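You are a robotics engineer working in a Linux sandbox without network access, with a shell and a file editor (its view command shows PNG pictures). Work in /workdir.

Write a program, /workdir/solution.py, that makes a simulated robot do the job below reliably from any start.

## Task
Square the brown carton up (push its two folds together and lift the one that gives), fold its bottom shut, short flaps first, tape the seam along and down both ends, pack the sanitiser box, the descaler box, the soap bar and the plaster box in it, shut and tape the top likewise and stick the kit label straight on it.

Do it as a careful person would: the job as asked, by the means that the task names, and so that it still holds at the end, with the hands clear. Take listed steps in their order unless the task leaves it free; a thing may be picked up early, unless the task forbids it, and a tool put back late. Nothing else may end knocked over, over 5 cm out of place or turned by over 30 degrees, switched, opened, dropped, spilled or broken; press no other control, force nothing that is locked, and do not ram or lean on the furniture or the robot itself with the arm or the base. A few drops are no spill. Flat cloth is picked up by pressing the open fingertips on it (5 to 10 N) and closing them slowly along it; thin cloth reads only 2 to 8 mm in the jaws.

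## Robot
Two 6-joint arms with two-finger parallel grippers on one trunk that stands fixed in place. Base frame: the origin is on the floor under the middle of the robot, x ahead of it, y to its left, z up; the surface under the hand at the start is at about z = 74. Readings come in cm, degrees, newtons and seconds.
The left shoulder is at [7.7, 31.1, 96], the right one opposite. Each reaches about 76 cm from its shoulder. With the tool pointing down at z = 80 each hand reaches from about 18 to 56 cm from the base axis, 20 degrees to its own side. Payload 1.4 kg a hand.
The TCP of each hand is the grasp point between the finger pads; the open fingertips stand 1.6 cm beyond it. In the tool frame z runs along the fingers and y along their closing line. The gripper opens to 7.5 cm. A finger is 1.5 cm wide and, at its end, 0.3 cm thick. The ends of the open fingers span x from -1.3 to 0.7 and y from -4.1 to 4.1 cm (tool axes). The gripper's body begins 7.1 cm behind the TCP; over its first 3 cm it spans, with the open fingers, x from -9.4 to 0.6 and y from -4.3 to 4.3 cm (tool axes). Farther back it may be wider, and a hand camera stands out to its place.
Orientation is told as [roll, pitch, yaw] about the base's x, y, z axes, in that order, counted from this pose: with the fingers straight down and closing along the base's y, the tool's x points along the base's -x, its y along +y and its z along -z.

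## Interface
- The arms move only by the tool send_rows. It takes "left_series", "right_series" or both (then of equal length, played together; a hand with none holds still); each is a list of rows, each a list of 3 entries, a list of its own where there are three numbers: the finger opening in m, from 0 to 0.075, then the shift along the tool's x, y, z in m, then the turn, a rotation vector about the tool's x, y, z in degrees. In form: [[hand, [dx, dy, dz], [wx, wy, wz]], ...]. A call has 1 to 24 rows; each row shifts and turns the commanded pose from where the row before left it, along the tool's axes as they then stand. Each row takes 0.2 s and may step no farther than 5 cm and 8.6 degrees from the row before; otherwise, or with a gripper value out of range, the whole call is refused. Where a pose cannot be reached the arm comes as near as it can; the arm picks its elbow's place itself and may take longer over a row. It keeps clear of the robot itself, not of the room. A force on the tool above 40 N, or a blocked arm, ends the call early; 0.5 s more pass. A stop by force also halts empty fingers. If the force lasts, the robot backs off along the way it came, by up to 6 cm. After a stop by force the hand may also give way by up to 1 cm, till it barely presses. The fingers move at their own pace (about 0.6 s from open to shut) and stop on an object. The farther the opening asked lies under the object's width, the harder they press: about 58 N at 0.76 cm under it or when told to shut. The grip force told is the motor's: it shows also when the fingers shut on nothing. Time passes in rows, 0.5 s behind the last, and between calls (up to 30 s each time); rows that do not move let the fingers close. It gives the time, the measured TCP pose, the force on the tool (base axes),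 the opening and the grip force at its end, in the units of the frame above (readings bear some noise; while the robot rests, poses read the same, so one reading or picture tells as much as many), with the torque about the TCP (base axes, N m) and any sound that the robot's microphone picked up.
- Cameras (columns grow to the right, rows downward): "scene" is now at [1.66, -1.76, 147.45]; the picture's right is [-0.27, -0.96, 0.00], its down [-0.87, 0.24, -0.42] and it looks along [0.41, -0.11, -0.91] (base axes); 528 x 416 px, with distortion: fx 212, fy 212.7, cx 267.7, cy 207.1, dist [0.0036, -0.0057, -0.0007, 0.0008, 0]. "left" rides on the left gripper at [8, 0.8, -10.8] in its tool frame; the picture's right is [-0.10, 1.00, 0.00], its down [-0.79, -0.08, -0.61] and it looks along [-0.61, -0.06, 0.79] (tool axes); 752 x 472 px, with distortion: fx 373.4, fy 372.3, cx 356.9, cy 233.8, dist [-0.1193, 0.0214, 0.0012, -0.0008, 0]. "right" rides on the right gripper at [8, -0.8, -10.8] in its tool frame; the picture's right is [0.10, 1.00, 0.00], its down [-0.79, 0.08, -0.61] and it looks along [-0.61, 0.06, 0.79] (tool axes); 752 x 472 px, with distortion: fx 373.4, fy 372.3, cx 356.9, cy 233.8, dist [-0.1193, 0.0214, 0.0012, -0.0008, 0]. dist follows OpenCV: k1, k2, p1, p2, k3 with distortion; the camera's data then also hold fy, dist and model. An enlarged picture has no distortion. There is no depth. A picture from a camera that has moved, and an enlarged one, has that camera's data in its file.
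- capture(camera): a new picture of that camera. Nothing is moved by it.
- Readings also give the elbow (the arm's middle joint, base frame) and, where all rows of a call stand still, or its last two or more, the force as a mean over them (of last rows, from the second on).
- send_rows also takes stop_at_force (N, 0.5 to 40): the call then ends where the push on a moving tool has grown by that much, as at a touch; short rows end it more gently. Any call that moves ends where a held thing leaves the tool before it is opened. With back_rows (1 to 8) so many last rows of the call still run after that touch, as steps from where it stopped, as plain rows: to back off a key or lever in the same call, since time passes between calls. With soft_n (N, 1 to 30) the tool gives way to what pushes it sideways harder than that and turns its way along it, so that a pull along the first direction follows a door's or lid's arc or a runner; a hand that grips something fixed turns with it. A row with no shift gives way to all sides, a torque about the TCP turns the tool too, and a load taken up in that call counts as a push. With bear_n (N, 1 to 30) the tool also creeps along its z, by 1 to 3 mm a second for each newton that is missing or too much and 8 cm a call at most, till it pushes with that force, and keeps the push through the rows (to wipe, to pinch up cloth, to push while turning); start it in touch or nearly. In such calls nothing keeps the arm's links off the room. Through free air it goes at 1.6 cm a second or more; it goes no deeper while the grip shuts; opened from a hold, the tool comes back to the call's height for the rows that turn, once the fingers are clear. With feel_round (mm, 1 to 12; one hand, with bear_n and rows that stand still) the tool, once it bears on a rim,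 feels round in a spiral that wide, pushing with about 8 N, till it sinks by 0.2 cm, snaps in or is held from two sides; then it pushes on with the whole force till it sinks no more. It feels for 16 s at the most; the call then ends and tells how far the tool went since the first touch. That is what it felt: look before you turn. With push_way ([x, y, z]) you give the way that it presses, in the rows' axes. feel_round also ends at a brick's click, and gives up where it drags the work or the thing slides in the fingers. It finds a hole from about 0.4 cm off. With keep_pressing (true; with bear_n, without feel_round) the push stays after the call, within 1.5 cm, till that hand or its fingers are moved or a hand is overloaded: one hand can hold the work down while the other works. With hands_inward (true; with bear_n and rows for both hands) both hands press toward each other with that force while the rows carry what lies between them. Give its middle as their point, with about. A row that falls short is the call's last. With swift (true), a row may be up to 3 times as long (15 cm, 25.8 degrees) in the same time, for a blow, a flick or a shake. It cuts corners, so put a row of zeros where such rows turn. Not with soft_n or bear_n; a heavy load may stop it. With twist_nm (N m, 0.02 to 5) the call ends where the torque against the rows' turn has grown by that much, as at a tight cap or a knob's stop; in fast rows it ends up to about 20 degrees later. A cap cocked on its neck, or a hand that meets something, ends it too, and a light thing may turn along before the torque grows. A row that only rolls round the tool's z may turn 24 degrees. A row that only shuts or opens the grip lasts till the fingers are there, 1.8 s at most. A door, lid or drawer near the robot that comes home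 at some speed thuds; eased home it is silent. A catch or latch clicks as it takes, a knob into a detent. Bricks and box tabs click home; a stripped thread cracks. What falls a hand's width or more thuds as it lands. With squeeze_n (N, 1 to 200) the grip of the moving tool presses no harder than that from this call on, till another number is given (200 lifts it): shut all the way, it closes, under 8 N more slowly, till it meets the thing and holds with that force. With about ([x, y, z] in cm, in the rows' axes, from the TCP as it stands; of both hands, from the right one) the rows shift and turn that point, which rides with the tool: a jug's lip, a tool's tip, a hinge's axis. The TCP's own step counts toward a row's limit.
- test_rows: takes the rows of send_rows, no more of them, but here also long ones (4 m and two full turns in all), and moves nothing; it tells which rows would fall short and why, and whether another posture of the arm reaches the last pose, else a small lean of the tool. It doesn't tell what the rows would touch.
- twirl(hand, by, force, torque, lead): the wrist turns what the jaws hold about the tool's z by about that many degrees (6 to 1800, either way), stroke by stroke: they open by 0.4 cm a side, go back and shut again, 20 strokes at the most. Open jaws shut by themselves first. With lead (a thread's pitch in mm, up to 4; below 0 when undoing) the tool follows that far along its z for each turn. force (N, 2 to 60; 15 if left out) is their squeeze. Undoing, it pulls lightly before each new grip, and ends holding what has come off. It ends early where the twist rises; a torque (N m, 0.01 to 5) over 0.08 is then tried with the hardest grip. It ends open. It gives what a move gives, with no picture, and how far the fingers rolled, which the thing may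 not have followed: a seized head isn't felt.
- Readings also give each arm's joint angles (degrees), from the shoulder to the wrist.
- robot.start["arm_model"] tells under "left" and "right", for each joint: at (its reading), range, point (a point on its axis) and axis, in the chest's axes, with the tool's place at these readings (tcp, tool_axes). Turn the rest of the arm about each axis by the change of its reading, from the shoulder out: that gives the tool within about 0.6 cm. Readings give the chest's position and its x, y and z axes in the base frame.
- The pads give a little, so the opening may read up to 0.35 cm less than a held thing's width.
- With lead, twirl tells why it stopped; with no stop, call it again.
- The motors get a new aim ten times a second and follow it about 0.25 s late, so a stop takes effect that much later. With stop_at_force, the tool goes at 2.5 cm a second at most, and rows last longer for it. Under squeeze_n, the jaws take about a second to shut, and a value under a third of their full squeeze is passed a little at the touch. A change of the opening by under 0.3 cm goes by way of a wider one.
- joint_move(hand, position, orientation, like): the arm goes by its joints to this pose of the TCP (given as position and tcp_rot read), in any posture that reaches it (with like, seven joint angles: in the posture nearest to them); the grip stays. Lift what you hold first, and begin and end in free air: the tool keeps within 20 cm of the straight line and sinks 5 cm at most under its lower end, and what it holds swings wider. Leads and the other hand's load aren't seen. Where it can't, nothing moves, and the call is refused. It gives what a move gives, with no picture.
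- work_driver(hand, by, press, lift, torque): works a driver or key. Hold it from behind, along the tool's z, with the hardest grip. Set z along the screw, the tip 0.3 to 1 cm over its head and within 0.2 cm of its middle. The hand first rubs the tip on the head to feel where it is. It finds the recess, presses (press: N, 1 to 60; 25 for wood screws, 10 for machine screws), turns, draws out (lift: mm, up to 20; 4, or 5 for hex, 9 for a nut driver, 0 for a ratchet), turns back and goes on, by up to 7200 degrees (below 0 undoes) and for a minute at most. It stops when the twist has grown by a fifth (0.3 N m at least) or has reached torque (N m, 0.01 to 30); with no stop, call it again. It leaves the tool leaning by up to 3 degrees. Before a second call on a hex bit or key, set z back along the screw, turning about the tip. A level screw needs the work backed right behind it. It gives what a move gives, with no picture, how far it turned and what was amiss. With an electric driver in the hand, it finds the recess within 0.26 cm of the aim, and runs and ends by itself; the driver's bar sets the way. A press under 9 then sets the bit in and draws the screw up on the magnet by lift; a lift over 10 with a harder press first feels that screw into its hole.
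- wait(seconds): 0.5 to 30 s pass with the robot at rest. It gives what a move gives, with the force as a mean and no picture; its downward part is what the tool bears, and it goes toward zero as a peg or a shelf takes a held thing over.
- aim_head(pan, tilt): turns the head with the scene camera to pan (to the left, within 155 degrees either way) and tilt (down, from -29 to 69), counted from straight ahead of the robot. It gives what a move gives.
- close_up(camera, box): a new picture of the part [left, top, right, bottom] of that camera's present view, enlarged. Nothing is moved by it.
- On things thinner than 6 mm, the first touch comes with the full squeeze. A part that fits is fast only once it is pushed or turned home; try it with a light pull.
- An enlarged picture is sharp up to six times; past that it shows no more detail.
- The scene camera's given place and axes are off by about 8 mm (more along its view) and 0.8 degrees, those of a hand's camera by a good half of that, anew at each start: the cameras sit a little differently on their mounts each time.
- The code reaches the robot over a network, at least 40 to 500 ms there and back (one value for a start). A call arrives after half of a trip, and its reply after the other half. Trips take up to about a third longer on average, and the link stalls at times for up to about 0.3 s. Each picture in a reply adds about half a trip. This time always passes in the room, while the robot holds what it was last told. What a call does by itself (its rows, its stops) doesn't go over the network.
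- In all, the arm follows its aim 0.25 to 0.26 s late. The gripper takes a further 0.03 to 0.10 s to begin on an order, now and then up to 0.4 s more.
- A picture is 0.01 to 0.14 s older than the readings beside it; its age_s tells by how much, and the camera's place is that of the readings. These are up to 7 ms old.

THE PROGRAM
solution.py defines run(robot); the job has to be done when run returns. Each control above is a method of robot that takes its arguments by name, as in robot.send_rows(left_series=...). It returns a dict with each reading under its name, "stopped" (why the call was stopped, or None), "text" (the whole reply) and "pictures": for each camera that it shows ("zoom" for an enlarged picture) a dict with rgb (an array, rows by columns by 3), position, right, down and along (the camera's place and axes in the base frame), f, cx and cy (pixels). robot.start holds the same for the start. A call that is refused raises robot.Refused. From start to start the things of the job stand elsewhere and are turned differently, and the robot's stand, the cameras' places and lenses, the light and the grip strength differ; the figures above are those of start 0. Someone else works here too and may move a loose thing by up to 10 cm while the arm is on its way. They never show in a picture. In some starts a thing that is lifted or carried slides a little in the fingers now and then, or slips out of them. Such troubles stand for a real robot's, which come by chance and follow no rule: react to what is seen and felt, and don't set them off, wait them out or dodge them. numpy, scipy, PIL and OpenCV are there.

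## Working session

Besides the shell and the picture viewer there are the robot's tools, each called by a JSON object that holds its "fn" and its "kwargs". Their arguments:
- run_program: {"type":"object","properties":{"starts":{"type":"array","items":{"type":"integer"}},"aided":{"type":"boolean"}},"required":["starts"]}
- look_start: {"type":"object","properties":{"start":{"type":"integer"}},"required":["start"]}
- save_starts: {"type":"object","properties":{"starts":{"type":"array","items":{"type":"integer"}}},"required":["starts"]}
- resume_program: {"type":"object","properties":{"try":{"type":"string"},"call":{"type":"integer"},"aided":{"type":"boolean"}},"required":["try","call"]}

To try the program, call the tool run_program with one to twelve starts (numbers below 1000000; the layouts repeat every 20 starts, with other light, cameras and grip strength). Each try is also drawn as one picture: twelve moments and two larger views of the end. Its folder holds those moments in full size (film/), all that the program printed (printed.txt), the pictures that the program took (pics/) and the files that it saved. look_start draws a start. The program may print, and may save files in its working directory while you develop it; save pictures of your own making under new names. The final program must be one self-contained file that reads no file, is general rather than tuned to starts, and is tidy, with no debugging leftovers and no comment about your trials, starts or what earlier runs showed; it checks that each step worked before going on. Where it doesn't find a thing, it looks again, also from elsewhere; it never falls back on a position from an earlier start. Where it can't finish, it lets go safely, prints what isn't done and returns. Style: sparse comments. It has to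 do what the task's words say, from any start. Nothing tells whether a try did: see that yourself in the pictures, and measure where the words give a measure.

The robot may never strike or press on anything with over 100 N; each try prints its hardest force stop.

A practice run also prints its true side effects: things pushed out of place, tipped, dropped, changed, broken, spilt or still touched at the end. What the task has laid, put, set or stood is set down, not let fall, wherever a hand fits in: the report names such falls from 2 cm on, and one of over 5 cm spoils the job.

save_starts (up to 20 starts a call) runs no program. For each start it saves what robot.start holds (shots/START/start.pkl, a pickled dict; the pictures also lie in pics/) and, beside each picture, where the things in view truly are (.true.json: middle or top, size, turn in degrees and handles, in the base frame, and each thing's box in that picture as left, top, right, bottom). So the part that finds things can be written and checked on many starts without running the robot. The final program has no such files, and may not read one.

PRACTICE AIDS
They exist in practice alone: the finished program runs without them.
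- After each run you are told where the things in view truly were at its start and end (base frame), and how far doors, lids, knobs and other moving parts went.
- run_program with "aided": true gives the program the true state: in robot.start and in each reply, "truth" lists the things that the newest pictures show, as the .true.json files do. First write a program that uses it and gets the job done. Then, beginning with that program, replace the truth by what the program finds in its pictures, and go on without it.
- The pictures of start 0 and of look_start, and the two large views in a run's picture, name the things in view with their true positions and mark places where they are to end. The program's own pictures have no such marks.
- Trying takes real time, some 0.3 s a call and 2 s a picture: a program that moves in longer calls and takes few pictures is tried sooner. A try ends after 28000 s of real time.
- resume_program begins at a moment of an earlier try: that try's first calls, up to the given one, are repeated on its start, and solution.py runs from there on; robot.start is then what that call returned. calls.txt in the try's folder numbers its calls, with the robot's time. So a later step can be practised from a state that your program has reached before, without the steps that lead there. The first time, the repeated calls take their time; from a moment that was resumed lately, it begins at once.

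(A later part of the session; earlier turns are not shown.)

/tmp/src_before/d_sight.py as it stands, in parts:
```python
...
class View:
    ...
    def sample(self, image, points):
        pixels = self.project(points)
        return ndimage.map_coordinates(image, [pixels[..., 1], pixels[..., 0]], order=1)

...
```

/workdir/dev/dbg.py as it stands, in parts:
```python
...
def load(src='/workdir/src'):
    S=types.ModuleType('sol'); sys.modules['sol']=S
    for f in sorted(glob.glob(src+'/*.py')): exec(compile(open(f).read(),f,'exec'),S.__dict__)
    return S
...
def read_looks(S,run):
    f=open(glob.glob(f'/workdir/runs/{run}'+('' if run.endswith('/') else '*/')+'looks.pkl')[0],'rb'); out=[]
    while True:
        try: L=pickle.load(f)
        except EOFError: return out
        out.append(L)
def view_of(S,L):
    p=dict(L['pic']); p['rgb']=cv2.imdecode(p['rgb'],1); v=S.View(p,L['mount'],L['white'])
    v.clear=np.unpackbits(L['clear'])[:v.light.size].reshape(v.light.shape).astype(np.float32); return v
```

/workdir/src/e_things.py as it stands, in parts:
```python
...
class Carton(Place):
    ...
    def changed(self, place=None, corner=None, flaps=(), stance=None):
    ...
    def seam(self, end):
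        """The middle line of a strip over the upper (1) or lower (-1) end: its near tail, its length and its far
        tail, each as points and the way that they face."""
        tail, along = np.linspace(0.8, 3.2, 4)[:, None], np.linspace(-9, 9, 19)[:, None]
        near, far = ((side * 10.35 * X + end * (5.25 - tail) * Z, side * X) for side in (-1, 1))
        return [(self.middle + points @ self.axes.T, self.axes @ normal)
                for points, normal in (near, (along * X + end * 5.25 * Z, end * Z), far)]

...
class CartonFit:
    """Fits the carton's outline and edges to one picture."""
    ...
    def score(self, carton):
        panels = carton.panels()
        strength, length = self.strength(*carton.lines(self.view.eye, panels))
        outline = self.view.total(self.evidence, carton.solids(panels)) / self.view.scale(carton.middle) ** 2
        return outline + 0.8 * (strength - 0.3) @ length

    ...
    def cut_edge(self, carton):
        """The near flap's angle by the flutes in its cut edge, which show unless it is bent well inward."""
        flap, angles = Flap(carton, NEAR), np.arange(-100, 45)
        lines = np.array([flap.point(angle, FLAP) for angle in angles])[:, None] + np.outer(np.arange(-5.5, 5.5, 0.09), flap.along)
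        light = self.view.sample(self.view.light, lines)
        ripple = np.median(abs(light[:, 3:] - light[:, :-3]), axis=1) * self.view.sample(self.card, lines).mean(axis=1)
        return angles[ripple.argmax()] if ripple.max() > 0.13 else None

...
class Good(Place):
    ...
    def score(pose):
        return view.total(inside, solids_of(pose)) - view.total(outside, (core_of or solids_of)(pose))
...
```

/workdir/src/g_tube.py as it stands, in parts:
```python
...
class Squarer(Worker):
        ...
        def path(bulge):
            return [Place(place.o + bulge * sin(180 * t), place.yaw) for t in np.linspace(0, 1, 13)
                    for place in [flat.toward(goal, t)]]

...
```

```bash
cd /workdir; for s in 23 29 31; do echo "## $s"; awk '/== 11 turn/,0' runs/114_start$s/log.txt | grep -v "^ *[0-9]* [LR] " | sed 's/  */ /g;s/\[ /[/g;s/ \]/]/g;s/None/-/g' | cut -c1-130 | head -14; done
```

```text
## 23
== 11 turn_over call 367 t 883
 see#70 inv [45 -19 -15 90 90 90 90 90] m=0.98 err [-0.2 -0. -0.1] -0.3 88.9 [90, 90, 90, 90]
 carry 180
 see#72 inv [44 -18 -24 90 90 90 90 90] m=0.95 err [nan nan nan] 88.9 [-, -, -, -]
 carry 180
 see#74 ave [41 -16 -29 90 0 0 0 0] m=0.97 err [-0.2 -0.2 0.] -87.7 88.9 [1, -, -, 3]
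 carry -90
!! turn over, try 1: the carton has not turned over
 see#76 inv [42 -18 -24 90 90 90 90 90] m=0.95 err [nan nan nan] 88.9 [-, -, -, -]
 carry 180
 see#78 ave [41 -17 -24 91 0 0 0 0] m=0.97 err [-0.2 -0.2 0.] 87.4 88.9 [1, -, -, 3]
 carry -90
 see#80 inv [43 -18 -23 90 90 90 90 90] m=0.95 err [nan nan nan] 88.9 [-, -, -, -]
 carry 180
## 29
== 11 turn_over call 332 t 787
 see#66 inv [44 -18 -12 90 90 90 90 90] m=0.98 err [-0.2 -0. -0.1] 0.5 89.2 [90, 90, 90, 90]
 carry 180
 see#68 inv [41 -19 -22 90 90 90 90 90] m=0.97 err [nan nan nan] 89.1 [-, -, -, -]
 carry 180
 see#70 ave [40 -17 -28 90 0 0 0 0] m=0.98 err [-0.2 -0. 0.] 72.9 89.1 [0, -, -, 1]
 carry -90
!! turn over, try 1: the carton has not turned over
 see#72 inv [42 -19 -24 90 90 90 90 90] m=0.96 err [nan nan nan] 89.1 [-, -, -, -]
 carry 180
 see#74 ave [40 -18 -28 90 0 0 0 0] m=0.98 err [-0.2 -0.2 0.] 73.3 89.1 [0, -, -, 1]
 carry -90
 see#76 fac [45 -21 -35 92 0 0 0 0] m=0.95 err [-0.2 -0.1 -0.2] 80.3 89.0 [-, -, 1, 1]
 carry 90
## 31
== 11 turn_over call 399 t 918
 see#78 inv [45 -19 -12 90 90 90 90 90] m=0.98 err [-0.3 -0.1 -0.1] -0.5 89.0 [90, 90, 92, 89]
 carry 180
 see#80 inv [43 -19 -26 90 90 90 90 90] m=0.96 err [nan nan nan] 89.0 [-, -, -, -]
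 carry 180
 see#82 inv [44 -19 -26 89 90 90 90 90] m=0.97 err [-0.4 -0.2 -0.1] -0.3 88.9 [90, 90, 90, 89]
 carry 180
!! turn over, try 1: the carton has not turned over
 see#84 ave [41 -18 -29 91 0 0 0 0] m=0.97 err [-0.3 -0.2 0.] -87.9 - [0, -, -, 1]
 carry -90
 see#86 inv [42 -18 -27 90 90 90 90 90] m=0.96 err [nan nan nan] 88.9 [-, -, -, -]
 carry 180
 see#88 inv [43 -19 -29 88 90 90 90 90] m=0.96 err [-0.4 -0.2 -0.1] -0.6 88.9 [90, 89, 90, 88]
 carry 180
```

```bash
cd /workdir; cat tools/looks.py; cat > /tmp/m.py <<'E'
import sys; sys.path.insert(0,'/workdir/dev')
import dbg,cv2,numpy as np
S=dbg.load(); ims=[]
for run,ks in (('114_start23/',(70,72)),('114_start29/',(66,68)),('114_start31/',(80,82))):
    Ls={L['k']:L for L in dbg.read_looks(S,run)}
    for k in ks: ims.append(cv2.imdecode(Ls[k]['pic']['rgb'],1)[...,::-1])
cv2.imwrite('/workdir/view/a.png',np.vstack([np.hstack(ims[i:i+3]) for i in (0,3)]))
E
python /tmp/m.py
```

```text
# looks.py run cols k... : sheet of saved looks with the hidden parts tinted and the true/kept carton drawn
import sys; sys.path.insert(0,'/workdir/dev'); import dbg; S=dbg.load(); globals().update({k:v for k,v in S.__dict__.items() if not k.startswith('__')})
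def show(ims,cols,w=None,name='a'):
    ims=[i if i.ndim==3 else np.dstack([i]*3) for i in ims]; ims=[i if i.dtype==np.uint8 else (np.clip(i,0,1)*255).astype(np.uint8) for i in ims]
    w=w or min(528,1400//cols); ims=[cv2.resize(i,(w,w*i.shape[0]//i.shape[1]),interpolation=cv2.INTER_AREA) for i in ims]; h=max(i.shape[0] for i in ims)
    A=np.zeros((h*((len(ims)+cols-1)//cols),w*cols,3),np.uint8)
    for n,i in enumerate(ims): A[n//cols*h:n//cols*h+i.shape[0],n%cols*w:n%cols*w+w]=i
    cv2.imwrite(f'/workdir/view/{name}.png',A[...,::-1])
def draw(v,c=None,tag='',col=(255,255,0)):
    im=(np.clip(v.rgb*1.2,0,1)*255).astype(np.uint8); im[...,2][v.clear==0]//=2
    if c:
        p,w=c.lines(v.eye,c.panels())
        for a,b in zip(v.project(p-w/4),v.project(p+w/4)): cv2.line(im,a.round().astype(int).tolist(),b.round().astype(int).tolist(),col,1)
    cv2.putText(im,tag,(5,24),0,.8,(255,0,0),2); return im
if __name__=='__main__':
    Ls=dbg.read_looks(S,sys.argv[1]); ims=[]
    for k in sys.argv[3:]:
        bare=k.endswith('b'); k=int(k.rstrip('b')); k=k if k>0 else len(Ls)+1+k
        ims.append(draw(dbg.view_of(S,Ls[k-1]),None if bare else Ls[min(k,len(Ls)-1)]['carton'],f"{k} {Ls[k-1]['by']}"))
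    show(ims,int(sys.argv[2]))
```

View /workdir/view/a.png

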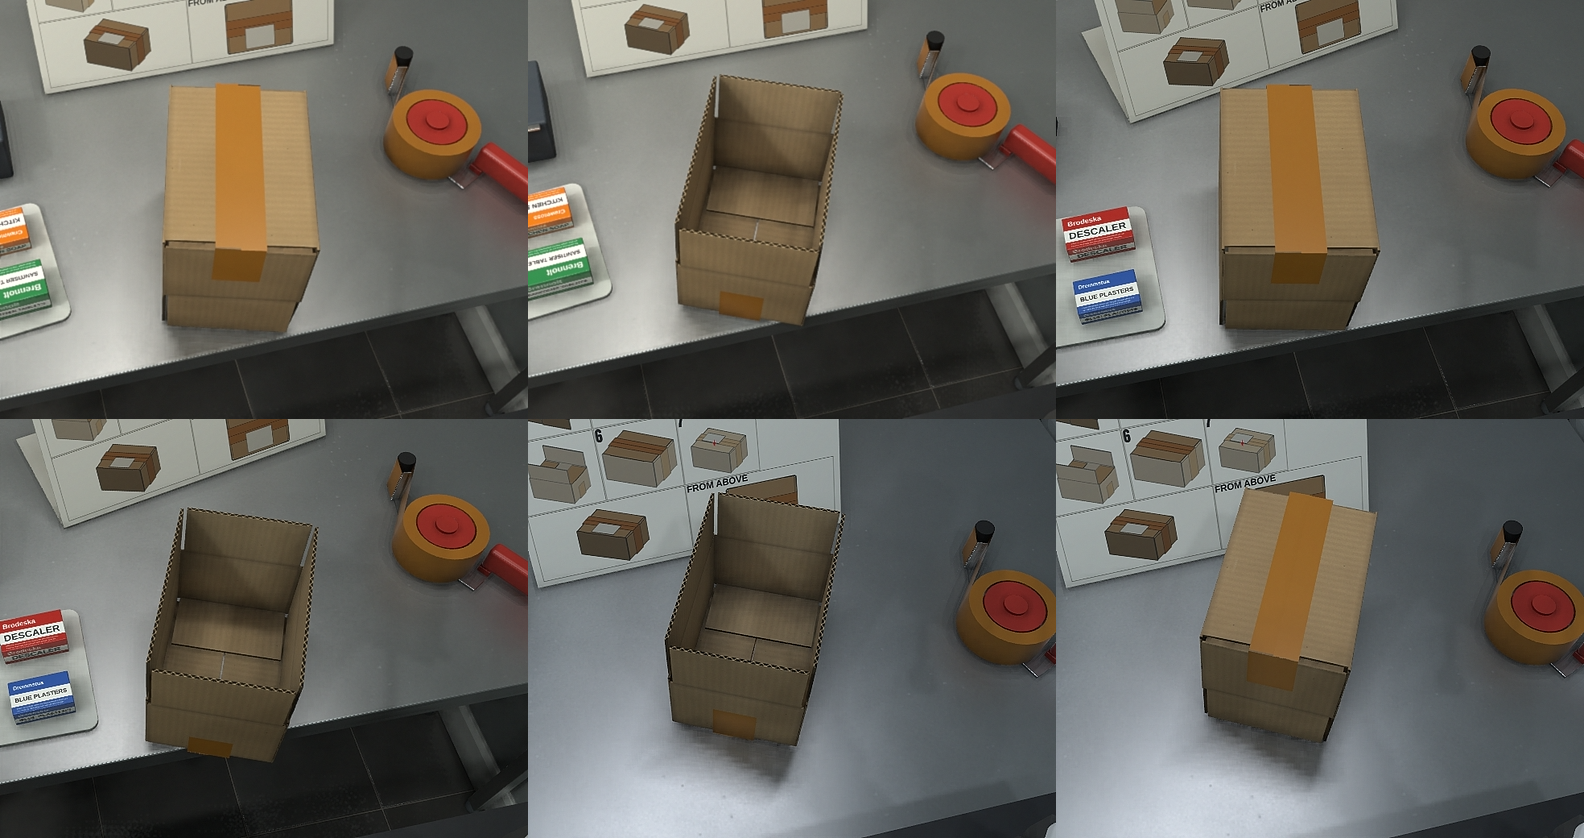

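```bash
cd /workdir; cat > /tmp/m.py <<'E'
import sys; sys.path.insert(0,'/workdir/dev')
import dbg,cv2,numpy as np,glob
S=dbg.load(); globals().update({k:v for k,v in S.__dict__.items() if not k.startswith('__')})
for s in (20,22,23,24,29,31,37):
    Ls=dbg.read_looks(S,f'114_start{s}/')
    for i,L in enumerate(Ls[:-1]):
        if L['i']!=11 or L['by']!='see_carton' or 'C' not in L['T']: continue
        c=Ls[i+1]['carton']; z=L['T']['C']['centre'][2]
        if c.stance not in (INVERTED,UPRIGHT) or 82<z<85.5: continue
        v=dbg.view_of(S,L); f=CartonFit(v); c=c.changed(stance=INVERTED)
        depth=np.log((v.rgb[...,0]+.02)/(v.rgb[...,2]+.02)); pts=c.seam(1)[1][0]
        prof=np.array([np.median(v.sample(depth,pts+b*c.v)) for b in (-5,-1,1,5)])
        lt=np.array([np.median(v.sample(v.light,pts+b*c.v)) for b in (-5,-1,1,5)])
        up=c.changed(stance=UPRIGHT,flaps=enumerate([0]*4))
        print(s,L['k'],'INV' if z>85.5 else 'up ','depth',(100*prof).round(),'light',(100*lt).round(),'cut',f.cut_edge(up),'score',round(f.score(c.changed(flaps=enumerate([90]*4)))),round(f.score(up)))
E
python /tmp/m.py
```

```text
20 66 INV depth [ 51. 125. 125.  51.] light [-59. -78. -77. -59.] cut None score 322 301
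20 68 up  depth [46. 47. 46. 54.] light [-109.  -96. -103. -141.] cut -2 score 406 401
22 77 INV depth [ 51. 124. 124.  51.] light [-57. -75. -74. -58.] cut None score 317 298
22 83 up  depth [47. 47. 46. 50.] light [-110. -104. -106. -144.] cut -2 score 395 377
22 89 up  depth [47. 47. 46. 51.] light [-112. -104. -106. -149.] cut -2 score 391 374
22 91 up  depth [47. 46. 47. 51.] light [-112. -102. -108. -143.] cut -2 score 396 377
23 70 INV depth [ 49. 118. 118.  50.] light [-60. -75. -76. -59.] cut None score 308 285
23 72 up  depth [46. 46. 46. 52.] light [-110. -104. -111. -163.] cut 1 score 389 367
23 76 up  depth [46. 47. 47. 49.] light [-108. -101. -102. -167.] cut -1 score 390 359
23 80 up  depth [45. 47. 47. 49.] light [-116. -100. -105. -150.] cut 2 score 390 362
23 84 up  depth [45. 47. 47. 48.] light [-111.  -99. -104. -156.] cut 2 score 392 357
24 77 up  depth [46. 45. 46. 49.] light [-107.  -98. -102. -145.] cut -1 score 407 383
29 66 INV depth [ 51. 121. 121.  52.] light [-59. -76. -76. -60.] cut None score 329 303
29 68 up  depth [46. 47. 46. 48.] light [-130. -104. -107. -146.] cut 0 score 417 391
29 72 up  depth [45. 46. 47. 48.] light [-118. -103. -107. -152.] cut 1 score 412 384
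29 78 up  depth [44. 46. 47. 48.] light [-120. -103. -108. -148.] cut -1 score 412 385
29 82 up  depth [45. 47. 47. 48.] light [-118. -103. -108. -151.] cut -1 score 414 389
31 78 INV depth [ 52. 126. 126.  52.] light [-58. -76. -76. -59.] cut None score 329 299
31 80 up  depth [45. 46. 45. 51.] light [-106. -100. -101. -140.] cut -2 score 405 389
31 82 INV depth [ 52. 125. 125.  52.] light [-59. -76. -76. -59.] cut None score 316 289
31 86 up  depth [46. 46. 46. 51.] light [-111.  -99. -104. -140.] cut -2 score 402 376
31 88 INV depth [ 52. 124. 125.  52.] light [-59. -76. -76. -59.] cut None score 314 292
31 94 up  depth [46. 47. 46. 52.] light [-111. -101. -104. -148.] cut -1 score 404 384
37 64 INV depth [ 49. 121. 120.  49.] light [-62. -80. -80. -64.] cut None score 321 302
37 66 up  depth [44. 45. 45. 47.] light [-121. -105. -110. -158.] cut 1 score 408 386
37 72 up  depth [46. 46. 46. 49.] light [-138. -107. -114. -155.] cut 1 score 403 381
```

```bash
cd /workdir; cat > tools/sec.sh <<'E'
#!/bin/bash
# sec.sh run from to [v]: log between two step numbers; v keeps the move lines
awk -v a="$2" -v b="$3" '/^== /{on=($2>=a && $2<=b)} on' /workdir/runs/$1/log.txt | if [ -n "$4" ]; then cat; else grep -v "^ *[0-9]* [LR] "; fi | sed 's/  */ /g;s/\[ /[/g;s/ \]/]/g;s/None/-/g;s/\. / /g;s/\.\]/]/g;s/-0\([] ]\)/0\1/g'
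E
chmod +x tools/sec.sh; tools/sec.sh 114_start20 11 25 | cut -c1-170 | grep -v "roll\|heard"
```

```text
== 11 turn_over call 334 t 729
 see#66 inv [44 -19 -14 88 90 90 90 90] m=0.97 err [-0.3 0 -0.1] -1.2 88.9 [90, 90, 90, 89]
 carry 180
 see#68 upr [44 -18 -27 92 0 0 0 0] m=0.96 err [-0.4 -0.1 0.1] -0.6 88.9 [0, 0, 0, 1]
 settle l7>2 r1>1
== 12 splay call 361 t 792
 see#69 upr [44 -18 -27 92 -1 0 1 0] m=0.96 err [-0.5 -0.1 0.1] -0.6 88.9 [0, 0, 0, 1]
 refit#71 upr [44 -18 -27 91 -1 0 0 0] m=0.96 err [-0.5 -0.1 0.1] -0.8 88.9 [0, 0, 0, 1]
 press l 110 r 4.3 side 0.0 lean 20 f 4.5 [-0.5 -0.1 0.1] -0.7561855647244471 88.8 [-118, 0, -1, 1]
 see#72 upr [44 -18 -28 92 -74 0 1 0] m=0.96 err [-0.5 -0.1 0.1] -0.1 88.8 [-71, 0, -1, 1]
 settle r7>1 l10>4
== 13 pack sanitiser box call 392 t 852
 see#73 upr [44 -18 -28 92 -74 0 1 0] m=0.96 err [-0.5 -0.1 0.1] -0.1 88.8 [-71, 0, -1, 1]
 sanitiser box#74 [44.5 17.4] 85 err [-0.1 -0.1] 0
 plaster box#75 [35.6 5.7] 90 err [-0.1 0] 0
!! pack, try 1: the plaster box has been moved
 see#77 upr [44 -18 -28 92 -74 0 1 0] m=0.96 err [-0.5 -0.1 0.1] -0.2 88.8 [-71, 0, -1, 1]
 sanitiser box#78 [44.5 17.4] 85 err [-0.1 -0.1] 0
 plaster box#79 [35.6 5.7] 90 err [-0.1 0] 0
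 relay r [37 -34] -60 0 (0, 0)
 sanitiser box#81 [44.5 17.3] 85 err [-0.1 0] 0
 descaler box#82 [44 5.3] 90 err [-0.1 0] 0
 relay l [35.6 5.7] 270 0.8 (0, 10)
 sanitiser box#84 [44.5 17.4] 85 err [-0.1 -0.1] 0
 descaler box#85 [35.4 6.1] 90 err [-0.1 -0.1] 0
 relay r [34 -46] 270 0 (0, 10)
 sanitiser box#87 [44.5 17.4] 85 err [-0.1 -0.1] 0
 soap bar#88 [36.1 17.7] 85 err [-0.1 0] 0
 relay l [35.6 5.7] 270 0.8 (0, 10)
 sanitiser box#90 [44.6 17.3] 85 err [-0.2 0] 0
 soap bar#91 [35.1 6.1] 91 err [-0.1 0] 0
!! pack, try 2: the soap bar has been moved
 see#93 upr [44 -18 -28 92 -74 0 1 0] m=0.96 err [-0.5 -0.1 0.1] -0.2 88.8 [-71, 0, -1, 1]
 sanitiser box#94 [44.6 17.3] 85 err [-0.2 0] 0
 soap bar#95 [35.1 6.1] 91 err [-0.1 0] 0
!! pack, try 3: the soap bar has been moved
GAVE UP 'pack' failed 3 times
 settle r2>1 r3>3 r1>1 l8>1 l8>3 l7>4 r8>7 r3>2 r6>8 l7>2 l4>4 l10>1
== 14 pack descaler box call 512 t 1065
 see#97 upr [44 -18 -28 92 -74 0 1 0] m=0.96 err [-0.5 -0.1 0.1] -0.2 88.8 [-71, 0, -1, 1]
 descaler box#98 [34 -46.6] 88 err [-0.1 0.3] 0
 see#101 upr [44 -18 -28 90 -74 0 1 0] m=0.96 err [-0.5 0 0.1] 0.0 88.8 [-71, 0, -1, 1]
 packed#102 True descaler[2 -3.4 2.2] -1 t5
 settle r5>1 r3>1 r7>1 r2>1
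== 15 pack soap bar call 541 t 1110
 see#103 upr [44 -18 -28 90 -74 0 1 0] m=0.96 err [-0.5 0 0.1] -0.0 88.8 [-71, 0, -1, 1]
 soap bar#104 [35.1 6.1] 91 err [-0.1 0] 0
 see#107 upr [44 -18 -28 90 -74 0 1 0] m=0.96 err [-0.5 -0.1 0.1] -0.2 88.8 [-71, 1, -1, 1]
 packed#108 True descaler[2.4 -3.3 2.2] -2 t5 soap[-5.4 -2.6 2.1] -2 t1
 settle r10>1 r7>6 r8>3 r3>1
== 16 pack plaster box call 573 t 1165
 see#109 upr [44 -18 -29 91 -74 0 1 0] m=0.96 err [-0.5 -0.1 0.1] -0.1 88.8 [-71, 1, -1, 1]
 plaster box#110 [37.4 -34.4] 118 err [-0.2 0.2] 0
 see#113 upr [44 -18 -29 91 -74 0 1 0] m=0.95 err [-0.5 0 0.1] 0.1 88.8 [-71, 1, -1, 1]
 packed#114 True descaler[2.5 -3.3 2.2] -1 t5 soap[-5.4 -2.9 2.1] 0 t1 plaster[-6.8 3 2.3] 1 t1
 settle r6>3 r2>1 r9>1 r7>1
== 17 start_near_flap call 601 t 1209
 see#115 upr [44 -18 -28 91 -73 2 0 0] m=0.97 err [-0.4 -0.1 0.1] -0.2 88.8 [-71, 1, -1, 1]
 refit#117 upr [44 -18 -29 91 -73 2 0 0] m=0.97 err [-0.4 -0.1 0.1] -0.2 88.8 [-, 1, 0, 1]
 press l 38 r 6.2 side 0.2 lean 28 f 4.5 [-0.2 -0.1 0.1] 0.5554544115275206 88.9 [42, 1, 0, 1]
 press l 123 r 4.9 side -0.1 lean 39 f 4.5 [-0.3 -0.1 0.1] 0.5554544115275064 88.8 [127, 1, 0, -]
 see#118 upr [44 -18 -29 90 75 2 1 0] m=0.97 err [-0.4 -0.1 0.1] -0.0 88.8 [76, 1, 0, 1]
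 settle r4>3 l5>8 l16>3
== 18 shut_short_flaps call 639 t 1288
 see#119 upr [44 -18 -29 90 75 2 1 0] m=0.97 err [-0.4 -0.1 0.1] 0.1 88.8 [76, 1, 0, 1]
 refit#121 upr [45 -17 -25 91 75 -15 1 0] m=0.97 err [-0.6 -0.2 0.4] -2.0 88.8 [76, -9, 0, 1]
 press r 148 r 5.2 side -0.5 lean 16 f 5.7 [-0.5 -0.3 0.2] -1.9707791904892247 88.8 [145, -12, 0, 1]
 press r 142 r 6.2 side -0.3 lean 20 f 5.7 [-0.7 -0.5 0.1] -2.4765008954562404 88.9 [88, -13, 149, 1]
 see#122 upr [45 -17 -25 90 88 0 89 0] m=0.97 err [-0.4 -0.1 0.1] 0.1 88.8 [88, -1, 91, 1]
 settle l8>4 r6>1 r8>7
== 19 bend_long_flap left call 682 t 1386
 see#123 upr [45 -17 -25 90 88 0 89 0] m=0.97 err [-0.4 -0.1 0.1] 0.1 88.8 [88, -1, 91, 1]
 press l 85 r 0.6 side 0.4 lean 38 f 17.3 [-0.2 -0.3 0.1] 0.14051883196759007 88.8 [88, 12, 90, 1]
 see#125 upr [43 -21 -23 90 88 94 89 0] m=0.98 err [-0.4 0.1 0.1] 0.1 88.8 [88, 12, 90, 1]
 settle l5>5 r8>5
== 20 bend_long_flap right call 709 t 1435
 see#126 upr [43 -21 -23 91 88 91 89 1] m=0.98 err [-0.3 0.1 0.1] 0.1 88.8 [88, 12, 90, 1]
 press r 91 r 4.9 side -0.6 lean 30 f 6.5 [-0.4 0.4 0.1] 0.6494221289326632 88.8 [90, 12, 90, 90]
 see#128 upr [43 -21 -22 90 88 96 89 49] m=0.98 err [-0.4 0.1 0.1] 0.0 88.8 [88, 12, 90, 51]
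 settle l9>1 r4>7
== 21 tape call 728 t 1474
 tape gun#129 [40.9 -57.6] 27 err [-0.6 0.1] 0
 see#130 upr [43 -21 -23 91 88 96 89 50] m=0.98 err [-0.3 0.1 0.1] 0.2 88.8 [88, 12, 90, 51]
 see#134 upr [55 -8 3 89 90 97 90 46] m=0.96 err [nan nan nan] - [-, -, -, -]
!! tape, try 1: the strip has a gap
 tape gun#135 [41.3 -57.7] 27 err [-0.6 0.1] 0
 see#136 upr [55 -8 3 89 90 105 90 46] m=0.95 err [nan nan nan] - [-, -, -, -]
 carry 0
 see#138 upr [43 -19 -24 91 90 96 90 48] m=0.98 err [-0.4 0 0.1] 0.4 88.8 [87, 8, 90, 48]
 843 left hand out of reach, approached as far as the arm can: row 1 (row 1: the arm would meet the other arm; short by 1.4 cm and 3.0 degrees)
 844 left hand out of reach, approached as far as the arm can: row 1 (row 1: the arm would meet the other arm; short by 1.4 cm and 6.0 degrees)
 845 right hand out of reach, approached as far as the arm can: row 1 (row 1: the arm would meet the other arm; short by 0.5 cm and 1.0 degrees)
 846 right hand out of reach, approached as far as the arm can: row 1 (row 1: the arm would meet the other arm; short by 0.5 cm and 1.0 degrees)
 855 right hand out of reach, approached as far as the arm can: row 12 (row 12: the arm can't take that pose from this posture; short by 0.6 cm and 3.0 deg
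 856 right hand out of reach, approached as far as the arm can: row 1 (row 1: the arm can't take that pose from this posture; short by 0.6 cm and 3.0 degre
 857 right hand out of reach, approached as far as the arm can: row 1 (row 1: the arm can't take that pose from this posture; short by 0.9 cm and 3.0 degre
 858 right hand out of reach, approached as far as the arm can: row 1 (row 1: the arm can't take that pose from this posture; short by 2.0 cm and 0.0 degre
 859 right hand out of reach, approached as far as the arm can: row 1 (row 1: the arm can't take that pose from this posture; short by 2.1 cm and 3.0 degre
 861 right hand out of reach, approached as far as the arm can: row 1 (row 1: the arm can't take that pose from this posture; short by 1.9 cm and 2.0 degre
 864 right hand out of reach, approached as far as the arm can: row 8 (row 8: joint 4 at its end (1 is at the shoulder); short by 0.8 cm and 3.0 degrees)
 see#142 upr [37 -18 -20 90 90 91 90 45] m=0.91 err [-0.3 0 0.1] -0.1 88.6 [-, -11, 91, 48]
!! tape, try 2: the strip has a gap
 867 right hand out of reach, approached as far as the arm can: row 1 (row 1: joint 4 at its end (1 is at the shoulder); short by 1.7 cm and 6.0 degrees)
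 868 right hand out of reach, approached as far as the arm can: row 1 (row 1: joint 4 at its end (1 is at the shoulder); short by 0.6 cm and 2.0 degrees)
!! tape, try 3: the tape gun was not found
GAVE UP 'tape' failed 3 times
 settle r5>5 r4>2 l4>6 r4>1 r4>1 l3>2 r5>4 r7>5 r1>1 l7>14 r4>1 r443>439
== 22 take_label call 897 t 1852
 lab#147 kit[8.5 35.2 7.5] -3 t0 -
 see#147 upr [37 -18 -20 90 90 91 90 45] m=0.91 err [-0.3 0 0.1] -0.0 88.6 [93, -11, 91, 48]
 carry 0
 lab#148 kit[8.5 35.2 7.5] -3 t0 -
 lab#149 kit[0 32.8 7.5] 2 t0 -
 see#149 upr [44 -18 -23 90 90 91 90 45] m=0.90 err [-0.3 -0.1 0.1] -0.7 88.6 [92, -10, 90, 48]
 lab#150 kit[0.6 32.2 7.5] 0 t0 -
 label#150 [56.9 12] 159 err [-0.1 -0.2] -2
!! take label, try 1: the left hand cannot reach [43 34 92]
 lab#151 kit[0.6 32.2 7.5] 0 t0 -
 see#151 upr [44 -18 -23 90 90 91 90 45] m=0.90 err [-0.4 -0.1 0.1] -0.7 88.6 [92, -10, 90, 48]
 lab#152 kit[0.6 32.2 7.5] 0 t0 -
 label#152 [57 12] 159 err [-0.2 -0.2] -2
!! take label, try 2: the left hand cannot reach [43 34 92]
 lab#153 kit[0.6 32.2 7.5] 0 t0 -
 see#153 upr [44 -18 -23 90 90 91 90 45] m=0.90 err [-0.4 -0.1 0.1] -0.7 88.6 [92, -10, 90, 48]
 lab#154 kit[0.6 32.2 7.5] 0 t0 -
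 label#154 [57 12] 159 err [-0.2 -0.2] -2
!! take label, try 3: the left hand cannot reach [43 34 92]
GAVE UP 'take label' failed 3 times
```

```bash
cd /workdir; tools/sec.sh 114_start20 19 19 v | cut -c1-125 | sed -n 3,16p; tools/sec.sh 114_start20 8 8 v | cut -c1-125 | sed -n 5,16p;  for s in 21 27; do echo "# $s"; tools/sec.sh 114_start$s 6 8 | cut -c1-140 | head -17; done; grep -h "press [lr]" runs/114_start{22,23,24,29,31,37}/log.txt | sed 's/\[[^]]*\] [-0-9.e]* [0-9.]* / /' | paste - - - - - | sed 's/ \+/ /g;s/press//g;s/None/-/g' | cut -c1-330
```

```text
 685 L [-2.7 12.3 19.7] err [-0.6 -0.5 0.1] [-1 0 0] F [-2 2 0] o 0.0 ld 1.0 bw=91 rtf=88 ltf=91 rw=89 bbf=89 lw=89 lbf=90 C[
 686 R [-2.3 -13.9 19.5] err [-0.5 -0.5 -0.3] [1 2 0] F [0 0 2] o 0.0 ld 1.0 bw=91 rtf=88 ltf=91 rw=89 bbf=89 fbf=89 lw=89 C[
 688 L [-2.7 11.7 16] err [-0.5 -0.1 -0.1] [0 1 0] F [1 0 1] o 0.0 ld 1.5 bw=91 rtf=88 fbf=89 ltf=91 rw=89 bbf=89 lbf=90 C[44
 688 R [-2.3 -11.9 10.3] err [-0.5 -0.5 -0.3] [0 2 0] F [0 0 0] o 0.0 ld 0.6
 689 L [-2.7 11.7 16] err [-0.4 0.1 -0.8] [1 1 0] F [-3 2 0] o 0.0 ld 1.0 bw=91 rtf=88 fbf=89 ltf=91 rw=89 bbf=89 lbf=90 C[44
 689 R [-2.3 -11.9 10.3] err [0.2 0 -0.1] [0 -1 0] F [1 0 0] o 0.0 ld 0.5
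 690 L [-2.7 11.7 16] err [-0.3 0.1 -0.4] [1 0 0] F [-2 2 1] o 0.0 ld 0.9 bw=91 rtf=88 fbf=89 ltf=91 rw=89 bbf=89 lbf=90 C[44
 690 R [-2.3 -11.9 10.3] err [-0.4 -0.2 -0.1] [0 1 0] F [1 -1 -2] o 0.0 ld 1.0
 691 L [-2.7 9.2 16.5] err [-0.1 -0.1 -0.1] [0 0 0] F [-3 2 -1] o 0.0 ld 0.9 rtf=88 bw=91 fbf=89 ltf=91 rw=89 lbf=90 lw=89 C[
 691 R [-2.3 -8.5 10.3] err [-0.3 -0.2 0] [0 0 0] F [-3 0 -1] o 0.0 ld 1.1
 692 L [-2.7 5.4 16.6] err [-0.4 0.8 -0.4] [2 1 1] F [-1 10 3] o 0.0 ld 4.4 btf=18 rtf=88 bw=91 fbf=89 ltf=91 rw=89 lbf=90 lw
 692 R [-2.3 -8.5 10.3] err [0 0.3 0.2] [0 0 0] F [-3 -6 0] o 0.0 ld 3.2
 693 L [-2.4 3.8 15.6] err [0.5 2.1 -0.2] [2 -1 3] F [0 11 6] o 0.0 ld 5.4 btf=25 bw=91 rtf=88 ltf=91 fbf=89 rw=89 bbf=89 lbf
 693 R [-2.3 -8.5 10.3] err [0 0.2 0.2] [0 0 0] F [-4 -5 1] o 0.0 ld 2.8
 231 L [-2.7 13 21.4] err [-0.2 0 -0.1] [0 0 0] F [0 0 0] o 0.0 ld 1.5 bbf=-20 bw=90 lbf=82 rbf=87 lw=90 rw=90 C[42.5 -19 86.
 231 R [-2.3 -11.9 17.2] err [-0.3 -0.4 0] [0 1 0] F [0 0 0] o 0.01 ld 0.8
 232 R [-2.3 -11.9 17.2] err [0.3 0 -0.2] [0 -1 0] F [3 -1 0] o 0.01 ld 0.3 bbf=-20 bw=90 lbf=82 rbf=87 lw=90 rw=90 C[42.5 -1
 233 R [-2.3 -11.9 17.2] err [-0.2 0.1 0.1] [0 0 0] F [0 0 -1] o 0.01 ld 0.9 bbf=-20 bw=90 lbf=82 rbf=87 lw=90 rw=90 C[42.5 -
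 234 L [-2.7 10.8 22.7] err [-0.1 0.2 -0.2] [0 0 0] F [-2 3 -1] o 0.0 ld 0.7 bbf=-20 lbf=82 bw=90 rbf=87 lw=90 rw=90 C[42.5 -
 234 R [-2.3 -8.5 17.2] err [-0.1 0.1 0.1] [0 0 0] F [-2 0 0] o 0.01 ld 0.9
 235 L [-2.7 7.3 24.1] err [-0.8 -1.3 0.6] [-2 1 -2] F [-3 8 0] o 0.0 ld 2.5 bbf=17 lbf=82 bw=92 rbf=87 lw=88 rw=88 C[42.6 -1
 235 R [-2.3 -8.5 17.2] err [0.4 0.5 0.1] [0 -1 0] F [-3 -6 -1] o 0.01 ld 2.6
 236 L [-2.2 4.1 22.8] err [-0.4 0.6 0.2] [1 0 0] F [-2 12 4] o 0.0 ld 4.2 bbf=38 lbf=82 bw=93 rbf=88 lw=87 ftf=7 rw=87 C[43 
 236 R [-2.3 -8.5 17.2] err [0.6 0.4 0.1] [0 -1 0] F [-3 -6 2] o 0.01 ld 2.3
 237 L [-2.4 2.9 21.4] err [0.1 1 -0.3] [2 0 1] F [2 5 7] o 0.0 ld 5.4 bbf=60 lbf=86 bw=93 rbf=89 lw=87 ftf=13 rw=87 C[43.1 -
 237 R [-2.3 -8.5 17.2] err [0.6 0.3 0] [-1 -1 -1] F [-3 -3 1] o 0.01 ld 1.8
# 21
== 6 start_near_flap call 158 t 369
 see#43 inv [41 -28 -31 92 -2 -20 2 0] m=0.95 err [-0.3 0 -0.1] -0.2 92.6 [1, -20, 0, -1]
 refit#45 inv [42 -29 -30 92 -2 -20 0 0] m=0.95 err [-0.3 0 -0.1] 0.2 90.9 [1, -20, 0, -1]
 press l 131 r 5.1 side 0.6 lean 44 f 4.5 [-0.3 -0.2 -0.1] 1.0034317657893794 90.0 [133, -21, 0, -1]
 see#46 inv [41 -29 -29 90 78 -19 1 0] m=0.95 err [-0.2 0 -0.1] 0.2 89.9 [78, -20, 0, -1]
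 settle r8>4 l13>1
== 7 shut_short_flaps call 190 t 436
 see#47 inv [41 -29 -29 90 78 -20 1 0] m=0.95 err [-0.2 0 -0.1] 0.2 89.9 [78, -20, 0, -1]
 refit#49 inv [42 -29 -27 90 78 -30 1 0] m=0.95 err [-0.4 0 0.2] -0.4 89.0 [78, -27, 0, -1]
 press r 137 r 5.6 side -0.1 lean 19 f 10.5 [-1 -0.1 -0.1] -1.663574038601105 86.4 [130, -30, 0, -1]
 press r 145 r 5.6 side -0.2 lean 21 f 4.5 [-0.3 -0.2 -0.1] -1.663574038601105 92.8 [78, -30, 148, -1]
 see#50 inv [42 -29 -27 89 80 -19 88 0] m=0.96 err [-0.2 0 -0.1] -0.2 89.5 [78, -20, 88, -1]
 settle l2>2 r3>2 r10>2
== 8 bend_long_flap left call 235 t 538
 see#51 inv [42 -29 -27 89 80 -19 88 0] m=0.96 err [-0.2 0 -0.1] -0.1 89.5 [78, -20, 88, -1]
 press l 87 r 0.9 side 0.1 lean 53 f 8.9 [0 -0.5 -0.1] 2.466526925751637 87.4 [78, 5, 88, 1]
 see#53 inv [40 -31 -19 87 80 5 88 1] m=0.96 err [-0.1 -0.1 -0.1] 0.0 87.4 [78, 5, 88, 1]
# 27
== 6 start_near_flap call 148 t 355
 see#43 inv [43 -22 -27 90 -2 -19 2 -1] m=0.94 err [-0.3 -0.2 -0.1] -0.2 90.1 [0, -19, 0, -1]
 refit#45 inv [43 -22 -27 88 -2 -19 0 -1] m=0.94 err [-0.3 -0.2 -0.1] -0.1 88.2 [0, -19, 0, -1]
 press l 127 r 4.8 side 0.4 lean 44 f 4.5 [-0.3 -0.4 -0.1] 1.1510164724439704 87.3 [129, -19, -1, -1]
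 see#46 inv [43 -23 -26 87 82 -19 1 -1] m=0.95 err [-0.3 -0.2 -0.1] 0.3 87.3 [76, -19, -1, -1]
 settle r5>2 l11>6
== 7 shut_short_flaps call 180 t 422
 see#47 inv [43 -23 -26 88 82 -19 1 -1] m=0.95 err [-0.3 -0.2 -0.1] 0.3 87.3 [76, -19, -1, -1]
 refit#49 inv [44 -22 -24 89 82 -30 1 -1] m=0.95 err [-0.7 -0.1 0.3] -0.5 87.0 [76, -26, -1, -1]
 press r 141 r 5.4 side -0.2 lean 18 f 8.1 [-1.3 -0.4 -0.1] -2.2499183077292315 86.4 [131, -30, -1, -1]
 press r 143 r 5.8 side -0.1 lean 21 f 4.5 [-0.1 -0.5 0] -0.9715635660702304 94.4 [79, -30, 144, -1]
 see#50 inv [43 -23 -23 90 82 -19 86 -1] m=0.95 err [-0.3 -0.2 -0.1] -0.1 89.5 [79, -19, 87, -1]
 settle l6>2 r3>2 r10>4
== 8 bend_long_flap left call 226 t 526
 see#51 inv [43 -23 -23 90 82 -19 86 0] m=0.95 err [-0.3 -0.1 -0.1] -0.2 89.5 [79, -19, 87, -1]
 STOP 240 stopped in row 4 (left hand): the force on the tool passed its limit at 40 N (the readings
 press l 83 r 1.0 side 0.7 lean 47 f 0.0 [0.2 -1.2 -0.1] 2.355936020684581 87.2 [79, 9, 88, 0]
  l 134 r 5.3 side 0.7 lean 39 f 4.5 [138, -18, 0, -1]	  r 138 r 5.6 side -0.0 lean 18 f 6.9 [133, -28, 0, -1]	  r 187 r 1.2 side 0.2 lean 30 f 8.1 [81, -30, 34, -1]	  r 138 r 5.7 side -0.1 lean 18 f 6.9 [132, -29, 30, -1]	  r 147 r 5.8 side -0.3 lean 21 f 4.5 [81, -29, 146, -1]
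  l 89 r 4.6 side 0.5 lean 43 f 7.7 [90, 90, 90, 0]	  r 93 r 5.2 side 0.3 lean 32 f 6.5 [90, 49, 90, 90]	  l 135 r 5.3 side 0.8 lean 39 f 4.5 [138, -23, 0, -1]	  r 138 r 5.5 side -0.1 lean 18 f 8.1 [133, -30, 0, -1]	  r 144 r 6.5 side -0.3 lean 20 f 5.7 [82, -30, 144, -1]
  l 88 r 4.8 side 0.4 lean 42 f 6.5 [90, 90, 90, 0]	  r 92 r 5.1 side 0.1 lean 32 f 6.5 [90, 50, 90, 90]	  l 137 r 5.2 side 0.8 lean 38 f 4.5 [140, -22, 0, -1]	  r 139 r 5.6 side -0.1 lean 18 f 8.1 [134, -30, 0, -1]	  r 146 r 6.5 side -0.2 lean 20 f 5.7 [82, -30, 144, -1]
  l 87 r 4.6 side 0.3 lean 41 f 6.5 [90, 90, 90, 0]	  r 92 r 5.1 side 0.2 lean 32 f 6.5 [90, 49, 90, 90]	  l 136 r 5.3 side 0.7 lean 38 f 4.5 [141, -20, -2, -1]	  r 140 r 5.6 side -0.2 lean 18 f 8.1 [134, -28, -1, -1]	  r 145 r 5.8 side -0.2 lean 21 f 5.7 [83, -28, 145, -1]
  l 86 r 5.0 side 0.4 lean 42 f 6.5 [90, 90, 90, 0]	  r 92 r 5.0 side 0.1 lean 31 f 6.5 [90, 50, 90, 90]	  l 137 r 5.3 side 0.7 lean 39 f 4.5 [138, -24, -2, -1]	  r 140 r 5.5 side -0.0 lean 18 f 5.7 [136, -30, -1, -1]	  r 145 r 6.2 side -0.2 lean 20 f 6.9 [82, -30, 151, -1]
  l 90 r 6.5 side -0.4 lean 51 f 6.5 [90, 90, 92, 0]	  r 92 r 5.0 side 0.3 lean 32 f 6.5 [90, 49, 92, 90]	  l 138 r 5.3 side 0.8 lean 39 f 4.5 [140, -19, 0, -1]	  r 138 r 5.2 side 0.1 lean 18 f 4.5 [131, -28, 0, -1]	  r 144 r 5.4 side -0.2 lean 22 f 4.5 [82, -29, 146, -1]
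  l 88 r 6.7 side -0.5 lean 51 f 6.5 [90, 90, 90, 0]	  r 93 r 5.0 side 0.2 lean 31 f 6.5 [90, 50, 90, 90]			
```

```bash
cd /workdir; for s in 21 23; do echo "# $s"; tools/sec.sh 114_start$s 7 7 v | awk '/refit/{on=1} on; /press r/{exit}' | sed 's/ o 0\.[0-9]*//;s/ up\[.*//;s/ bw=[0-9]*//;s/ rw=[0-9]*//' | cut -c1-140 | tail -n +4; done;  tools/sec.sh 114_start20 19 19 v | sed 's/ o 0\.[0-9]*//;s/ up\[.*//;s/ [lrb]w=[0-9]*//g;s/ [lrbf]bf=[0-9]*//g' | grep " L " | sed -n 7,14p
```

```text
# 21
 203 R [-7.4 -0.1 23.5] err [0.1 0.1 0] [0 0 0] F [2 -1 0] ld 0.1 bbf=-28 lbf=78 lw=89 C[41.7 -28.5 86.4] -28
 204 R [-6.2 -0.1 21.3] err [0.1 0 0] [-1 0 0] F [1 1 1] ld 0.8 bbf=-28 lbf=78 lw=89 C[41.7 -28.5 86.4] -28
 205 R [-5.3 -0.1 19.3] err [0.1 -0.2 -0.8] [-1 1 0] F [-1 1 3] ld 0.8 bbf=-28 lbf=95 lw=90 C[41.8 -28.6 86.4] -27
 205 L [1.8 9 21.2] err [-0.2 0.4 -0.1] [1 0 0] F [0 -1 4] ld 5.6
 206 R [-6.2 0.1 16.6] err [0.2 -0.2 -0.6] [0 0 0] F [1 -1 2] ld 1.4 lbf=121 bbf=-28 lw=87 C[41.4 -28.3 86.3] -29
 206 L [1.8 9 21.2] err [-0.1 0.6 -0.1] [1 0 0] F [0 -1 4] ld 4.9
 207 R [-7.7 0.1 15] err [1.6 0 0] [-1 -3 -1] F [3 -1 3] ld 2.3 bbf=-30 lbf=127 lw=87 C[41.2 -28.3 86.2] -30
 207 L [1.8 9 21.2] err [-0.1 0.4 -0.1] [1 0 0] F [0 -1 4] ld 4.9
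 208 R [-7.9 -0.1 14.8] err [1.8 0.1 0.1] [-2 -4 -1] F [3 -1 2] ld 2.8 bbf=-30 lbf=128 lw=86 C[41.2 -28.3 86.2] -30
 208 L [1.8 9 21.2] err [-0.1 0.4 -0.1] [1 0 0] F [0 -1 4] ld 4.9
 209 R [-7.9 -0.2 14.8] err [1.7 0.1 -0.1] [-2 -4 -1] F [3 -1 3] ld 2.9 bbf=-30 lbf=129 lw=86 C[41.2 -28.3 86.2] -30
 209 L [1.8 9 21.2] err [-0.1 0.4 -0.1] [1 0 0] F [-1 -1 4] ld 4.9
 210 R [-7.9 -0.2 14.8] err [1.7 0.1 -0.1] [-2 -4 -1] F [3 -1 3] ld 3.1 bbf=-30 lbf=129 lw=86 C[41.2 -28.3 86.2] -30
 210 L [1.8 9 21.2] err [-0.1 0.4 -0.1] [1 0 0] F [-1 -1 3] ld 4.9
 211 R [-7.9 -0.1 14.8] err [1.6 0 -0.2] [-2 -3 -1] F [3 -1 3] ld 3.3 bbf=-30 lbf=130 lw=86 C[41.1 -28.3 86.1] -30
 211 L [1.8 9 21.2] err [-0.2 0.4 -0.1] [1 0 -1] F [-1 -1 3] ld 5.0
 212 R [-7.9 -0.1 14.8] err [1.5 -0.1 -0.3] [-2 -3 -1] F [2 -2 3] ld 3.4 bbf=-30 lbf=130 lw=86 C[41.1 -28.3 86.1] -30
 212 L [1.8 9 21.2] err [-0.2 0.3 -0.1] [1 0 -1] F [0 -1 3] ld 4.9
 press r 137 r 5.6 side -0.1 lean 19 f 10.5 [-1 -0.1 -0.1] -1.663574038601105 86.4 [130, -30, 0, -1]
# 23
 222 R [-7.4 -0.1 23.5] err [0 0.2 -0.1] [1 0 0] F [-1 -2 0] ld 0.9 bbf=-29 lbf=82 lw=88 C[42.8 -18.7 86.3] -24
 223 R [-7.4 -0.1 23.5] err [-0.1 0 -0.1] [0 0 0] F [-3 -2 -2] ld 0.3 bbf=-29 lbf=82 lw=88 C[42.8 -18.7 86.3] -24
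 224 R [-6.2 -0.2 21.3] err [-0.2 0.1 -0.2] [0 0 0] F [0 1 0] ld 0.8 bbf=-29 lbf=82 lw=88 C[42.8 -18.7 86.3] -24
 225 R [-5.3 -0.2 19.3] err [-0.3 -0.3 -0.9] [-1 1 0] F [0 0 2] ld 1.0 lbf=95 bbf=-29 lw=88 C[42.8 -18.6 86.3] -24
 225 L [2.3 9.1 21.2] err [-0.1 0.1 -0.4] [0 0 0] F [3 -2 4] ld 4.2
 226 R [-6.2 0.1 16.5] err [0.3 -0.2 -0.6] [-1 0 -1] F [2 -1 4] ld 1.9 lbf=121 bbf=-29 lw=87 C[42.6 -18.5 86.2] -24
 226 L [2.3 9.1 21.2] err [0 0.2 -0.4] [0 0 0] F [0 0 3] ld 3.5
 227 R [-7.7 0 15] err [1.4 -0.1 0.1] [-1 -3 -1] F [5 0 3] ld 2.2 lbf=129 bbf=-30 lw=86 C[42.5 -18.5 86.1] -25
 227 L [2.3 9.1 21.2] err [-0.1 0.2 -0.4] [0 0 0] F [0 0 4] ld 3.4
 228 R [-7.9 0 14.8] err [1.5 0 0] [-1 -3 -1] F [4 -1 3] ld 2.3 lbf=131 bbf=-30 lw=86 C[42.5 -18.5 86.1] -26
 228 L [2.3 9.1 21.2] err [-0.1 0.2 -0.4] [0 0 0] F [0 0 3] ld 3.4
 229 R [-7.9 -0.2 14.8] err [1.5 0.1 -0.1] [-1 -3 -1] F [3 0 2] ld 2.5 lbf=132 bbf=-30 lw=86 C[42.5 -18.5 86.1] -26
 229 L [2.3 9.1 21.2] err [-0.1 0.1 -0.4] [0 0 0] F [1 -1 3] ld 3.4
 230 R [-7.9 -0.2 14.8] err [1.4 -0.1 -0.3] [-1 -3 -1] F [3 0 2] ld 2.6 lbf=133 bbf=-30 lw=86 C[42.5 -18.5 86.1] -26
 230 L [2.3 9.1 21.2] err [-0.1 0.1 -0.4] [0 0 0] F [0 -1 4] ld 3.4
 231 R [-7.9 -0.1 14.8] err [1.4 -0.2 -0.3] [-1 -3 -1] F [2 -1 2] ld 2.7 lbf=133 bbf=-30 lw=86 C[42.5 -18.5 86.1] -26
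 231 L [2.3 9.1 21.2] err [-0.1 0.1 -0.4] [0 0 0] F [0 0 3] ld 3.4
 press r 138 r 5.5 side -0.1 lean 18 f 8.1 [-0.6 -0.1 -0.1] -0.6830517541242216 86.2 [133, -30, 0, -1]
 693 L [-2.4 3.8 15.6] err [0.5 2.1 -0.2] [2 -1 3] F [0 11 6] ld 5.4 btf=25 rtf=88 ltf=91 C[44.6 -17.2 79.4] -24
 694 L [-3 3.4 15.1] err [0.8 3.1 -1.1] [4 -2 4] F [7 7 6] ld 6.5 btf=27 rtf=88 ltf=90 C[44.6 -17.2 79.4] -24
 695 L [-3.2 3.1 14.7] err [0.9 3.3 -0.8] [4 -2 4] F [7 8 8] ld 7.2 btf=27 rtf=88 ltf=90 C[44.6 -17.2 79.4] -24
 696 L [-3.3 3 14.7] err [1 3.4 -0.7] [4 -3 5] F [7 9 8] ld 7.7 btf=27 rtf=88 ltf=90 C[44.6 -17.2 79.4] -24
 697 L [-3.4 3 14.7] err [1.1 3.3 -0.7] [4 -3 5] F [7 10 8] ld 8.3 btf=27 rtf=88 ltf=90 C[44.6 -17.2 79.4] -24
 698 L [-3.4 3 14.6] err [1 3.4 -0.9] [4 -3 5] F [8 10 10] ld 8.9 btf=27 rtf=88 ltf=90 C[44.6 -17.2 79.4] -24
 699 L [-3.4 2.9 14.5] err [0.9 3.5 -0.8] [4 -3 5] F [8 11 10] ld 9.7 btf=27 rtf=88 ltf=90 C[44.6 -17.2 79.4] -24
 700 L [-3.3 2.8 14.4] err [0.8 3.7 -1.1] [5 -3 5] F [5 16 10] ld 10.4 btf=26 rtf=88 ltf=90 C[44.6 -17.2 79.4] -24
```

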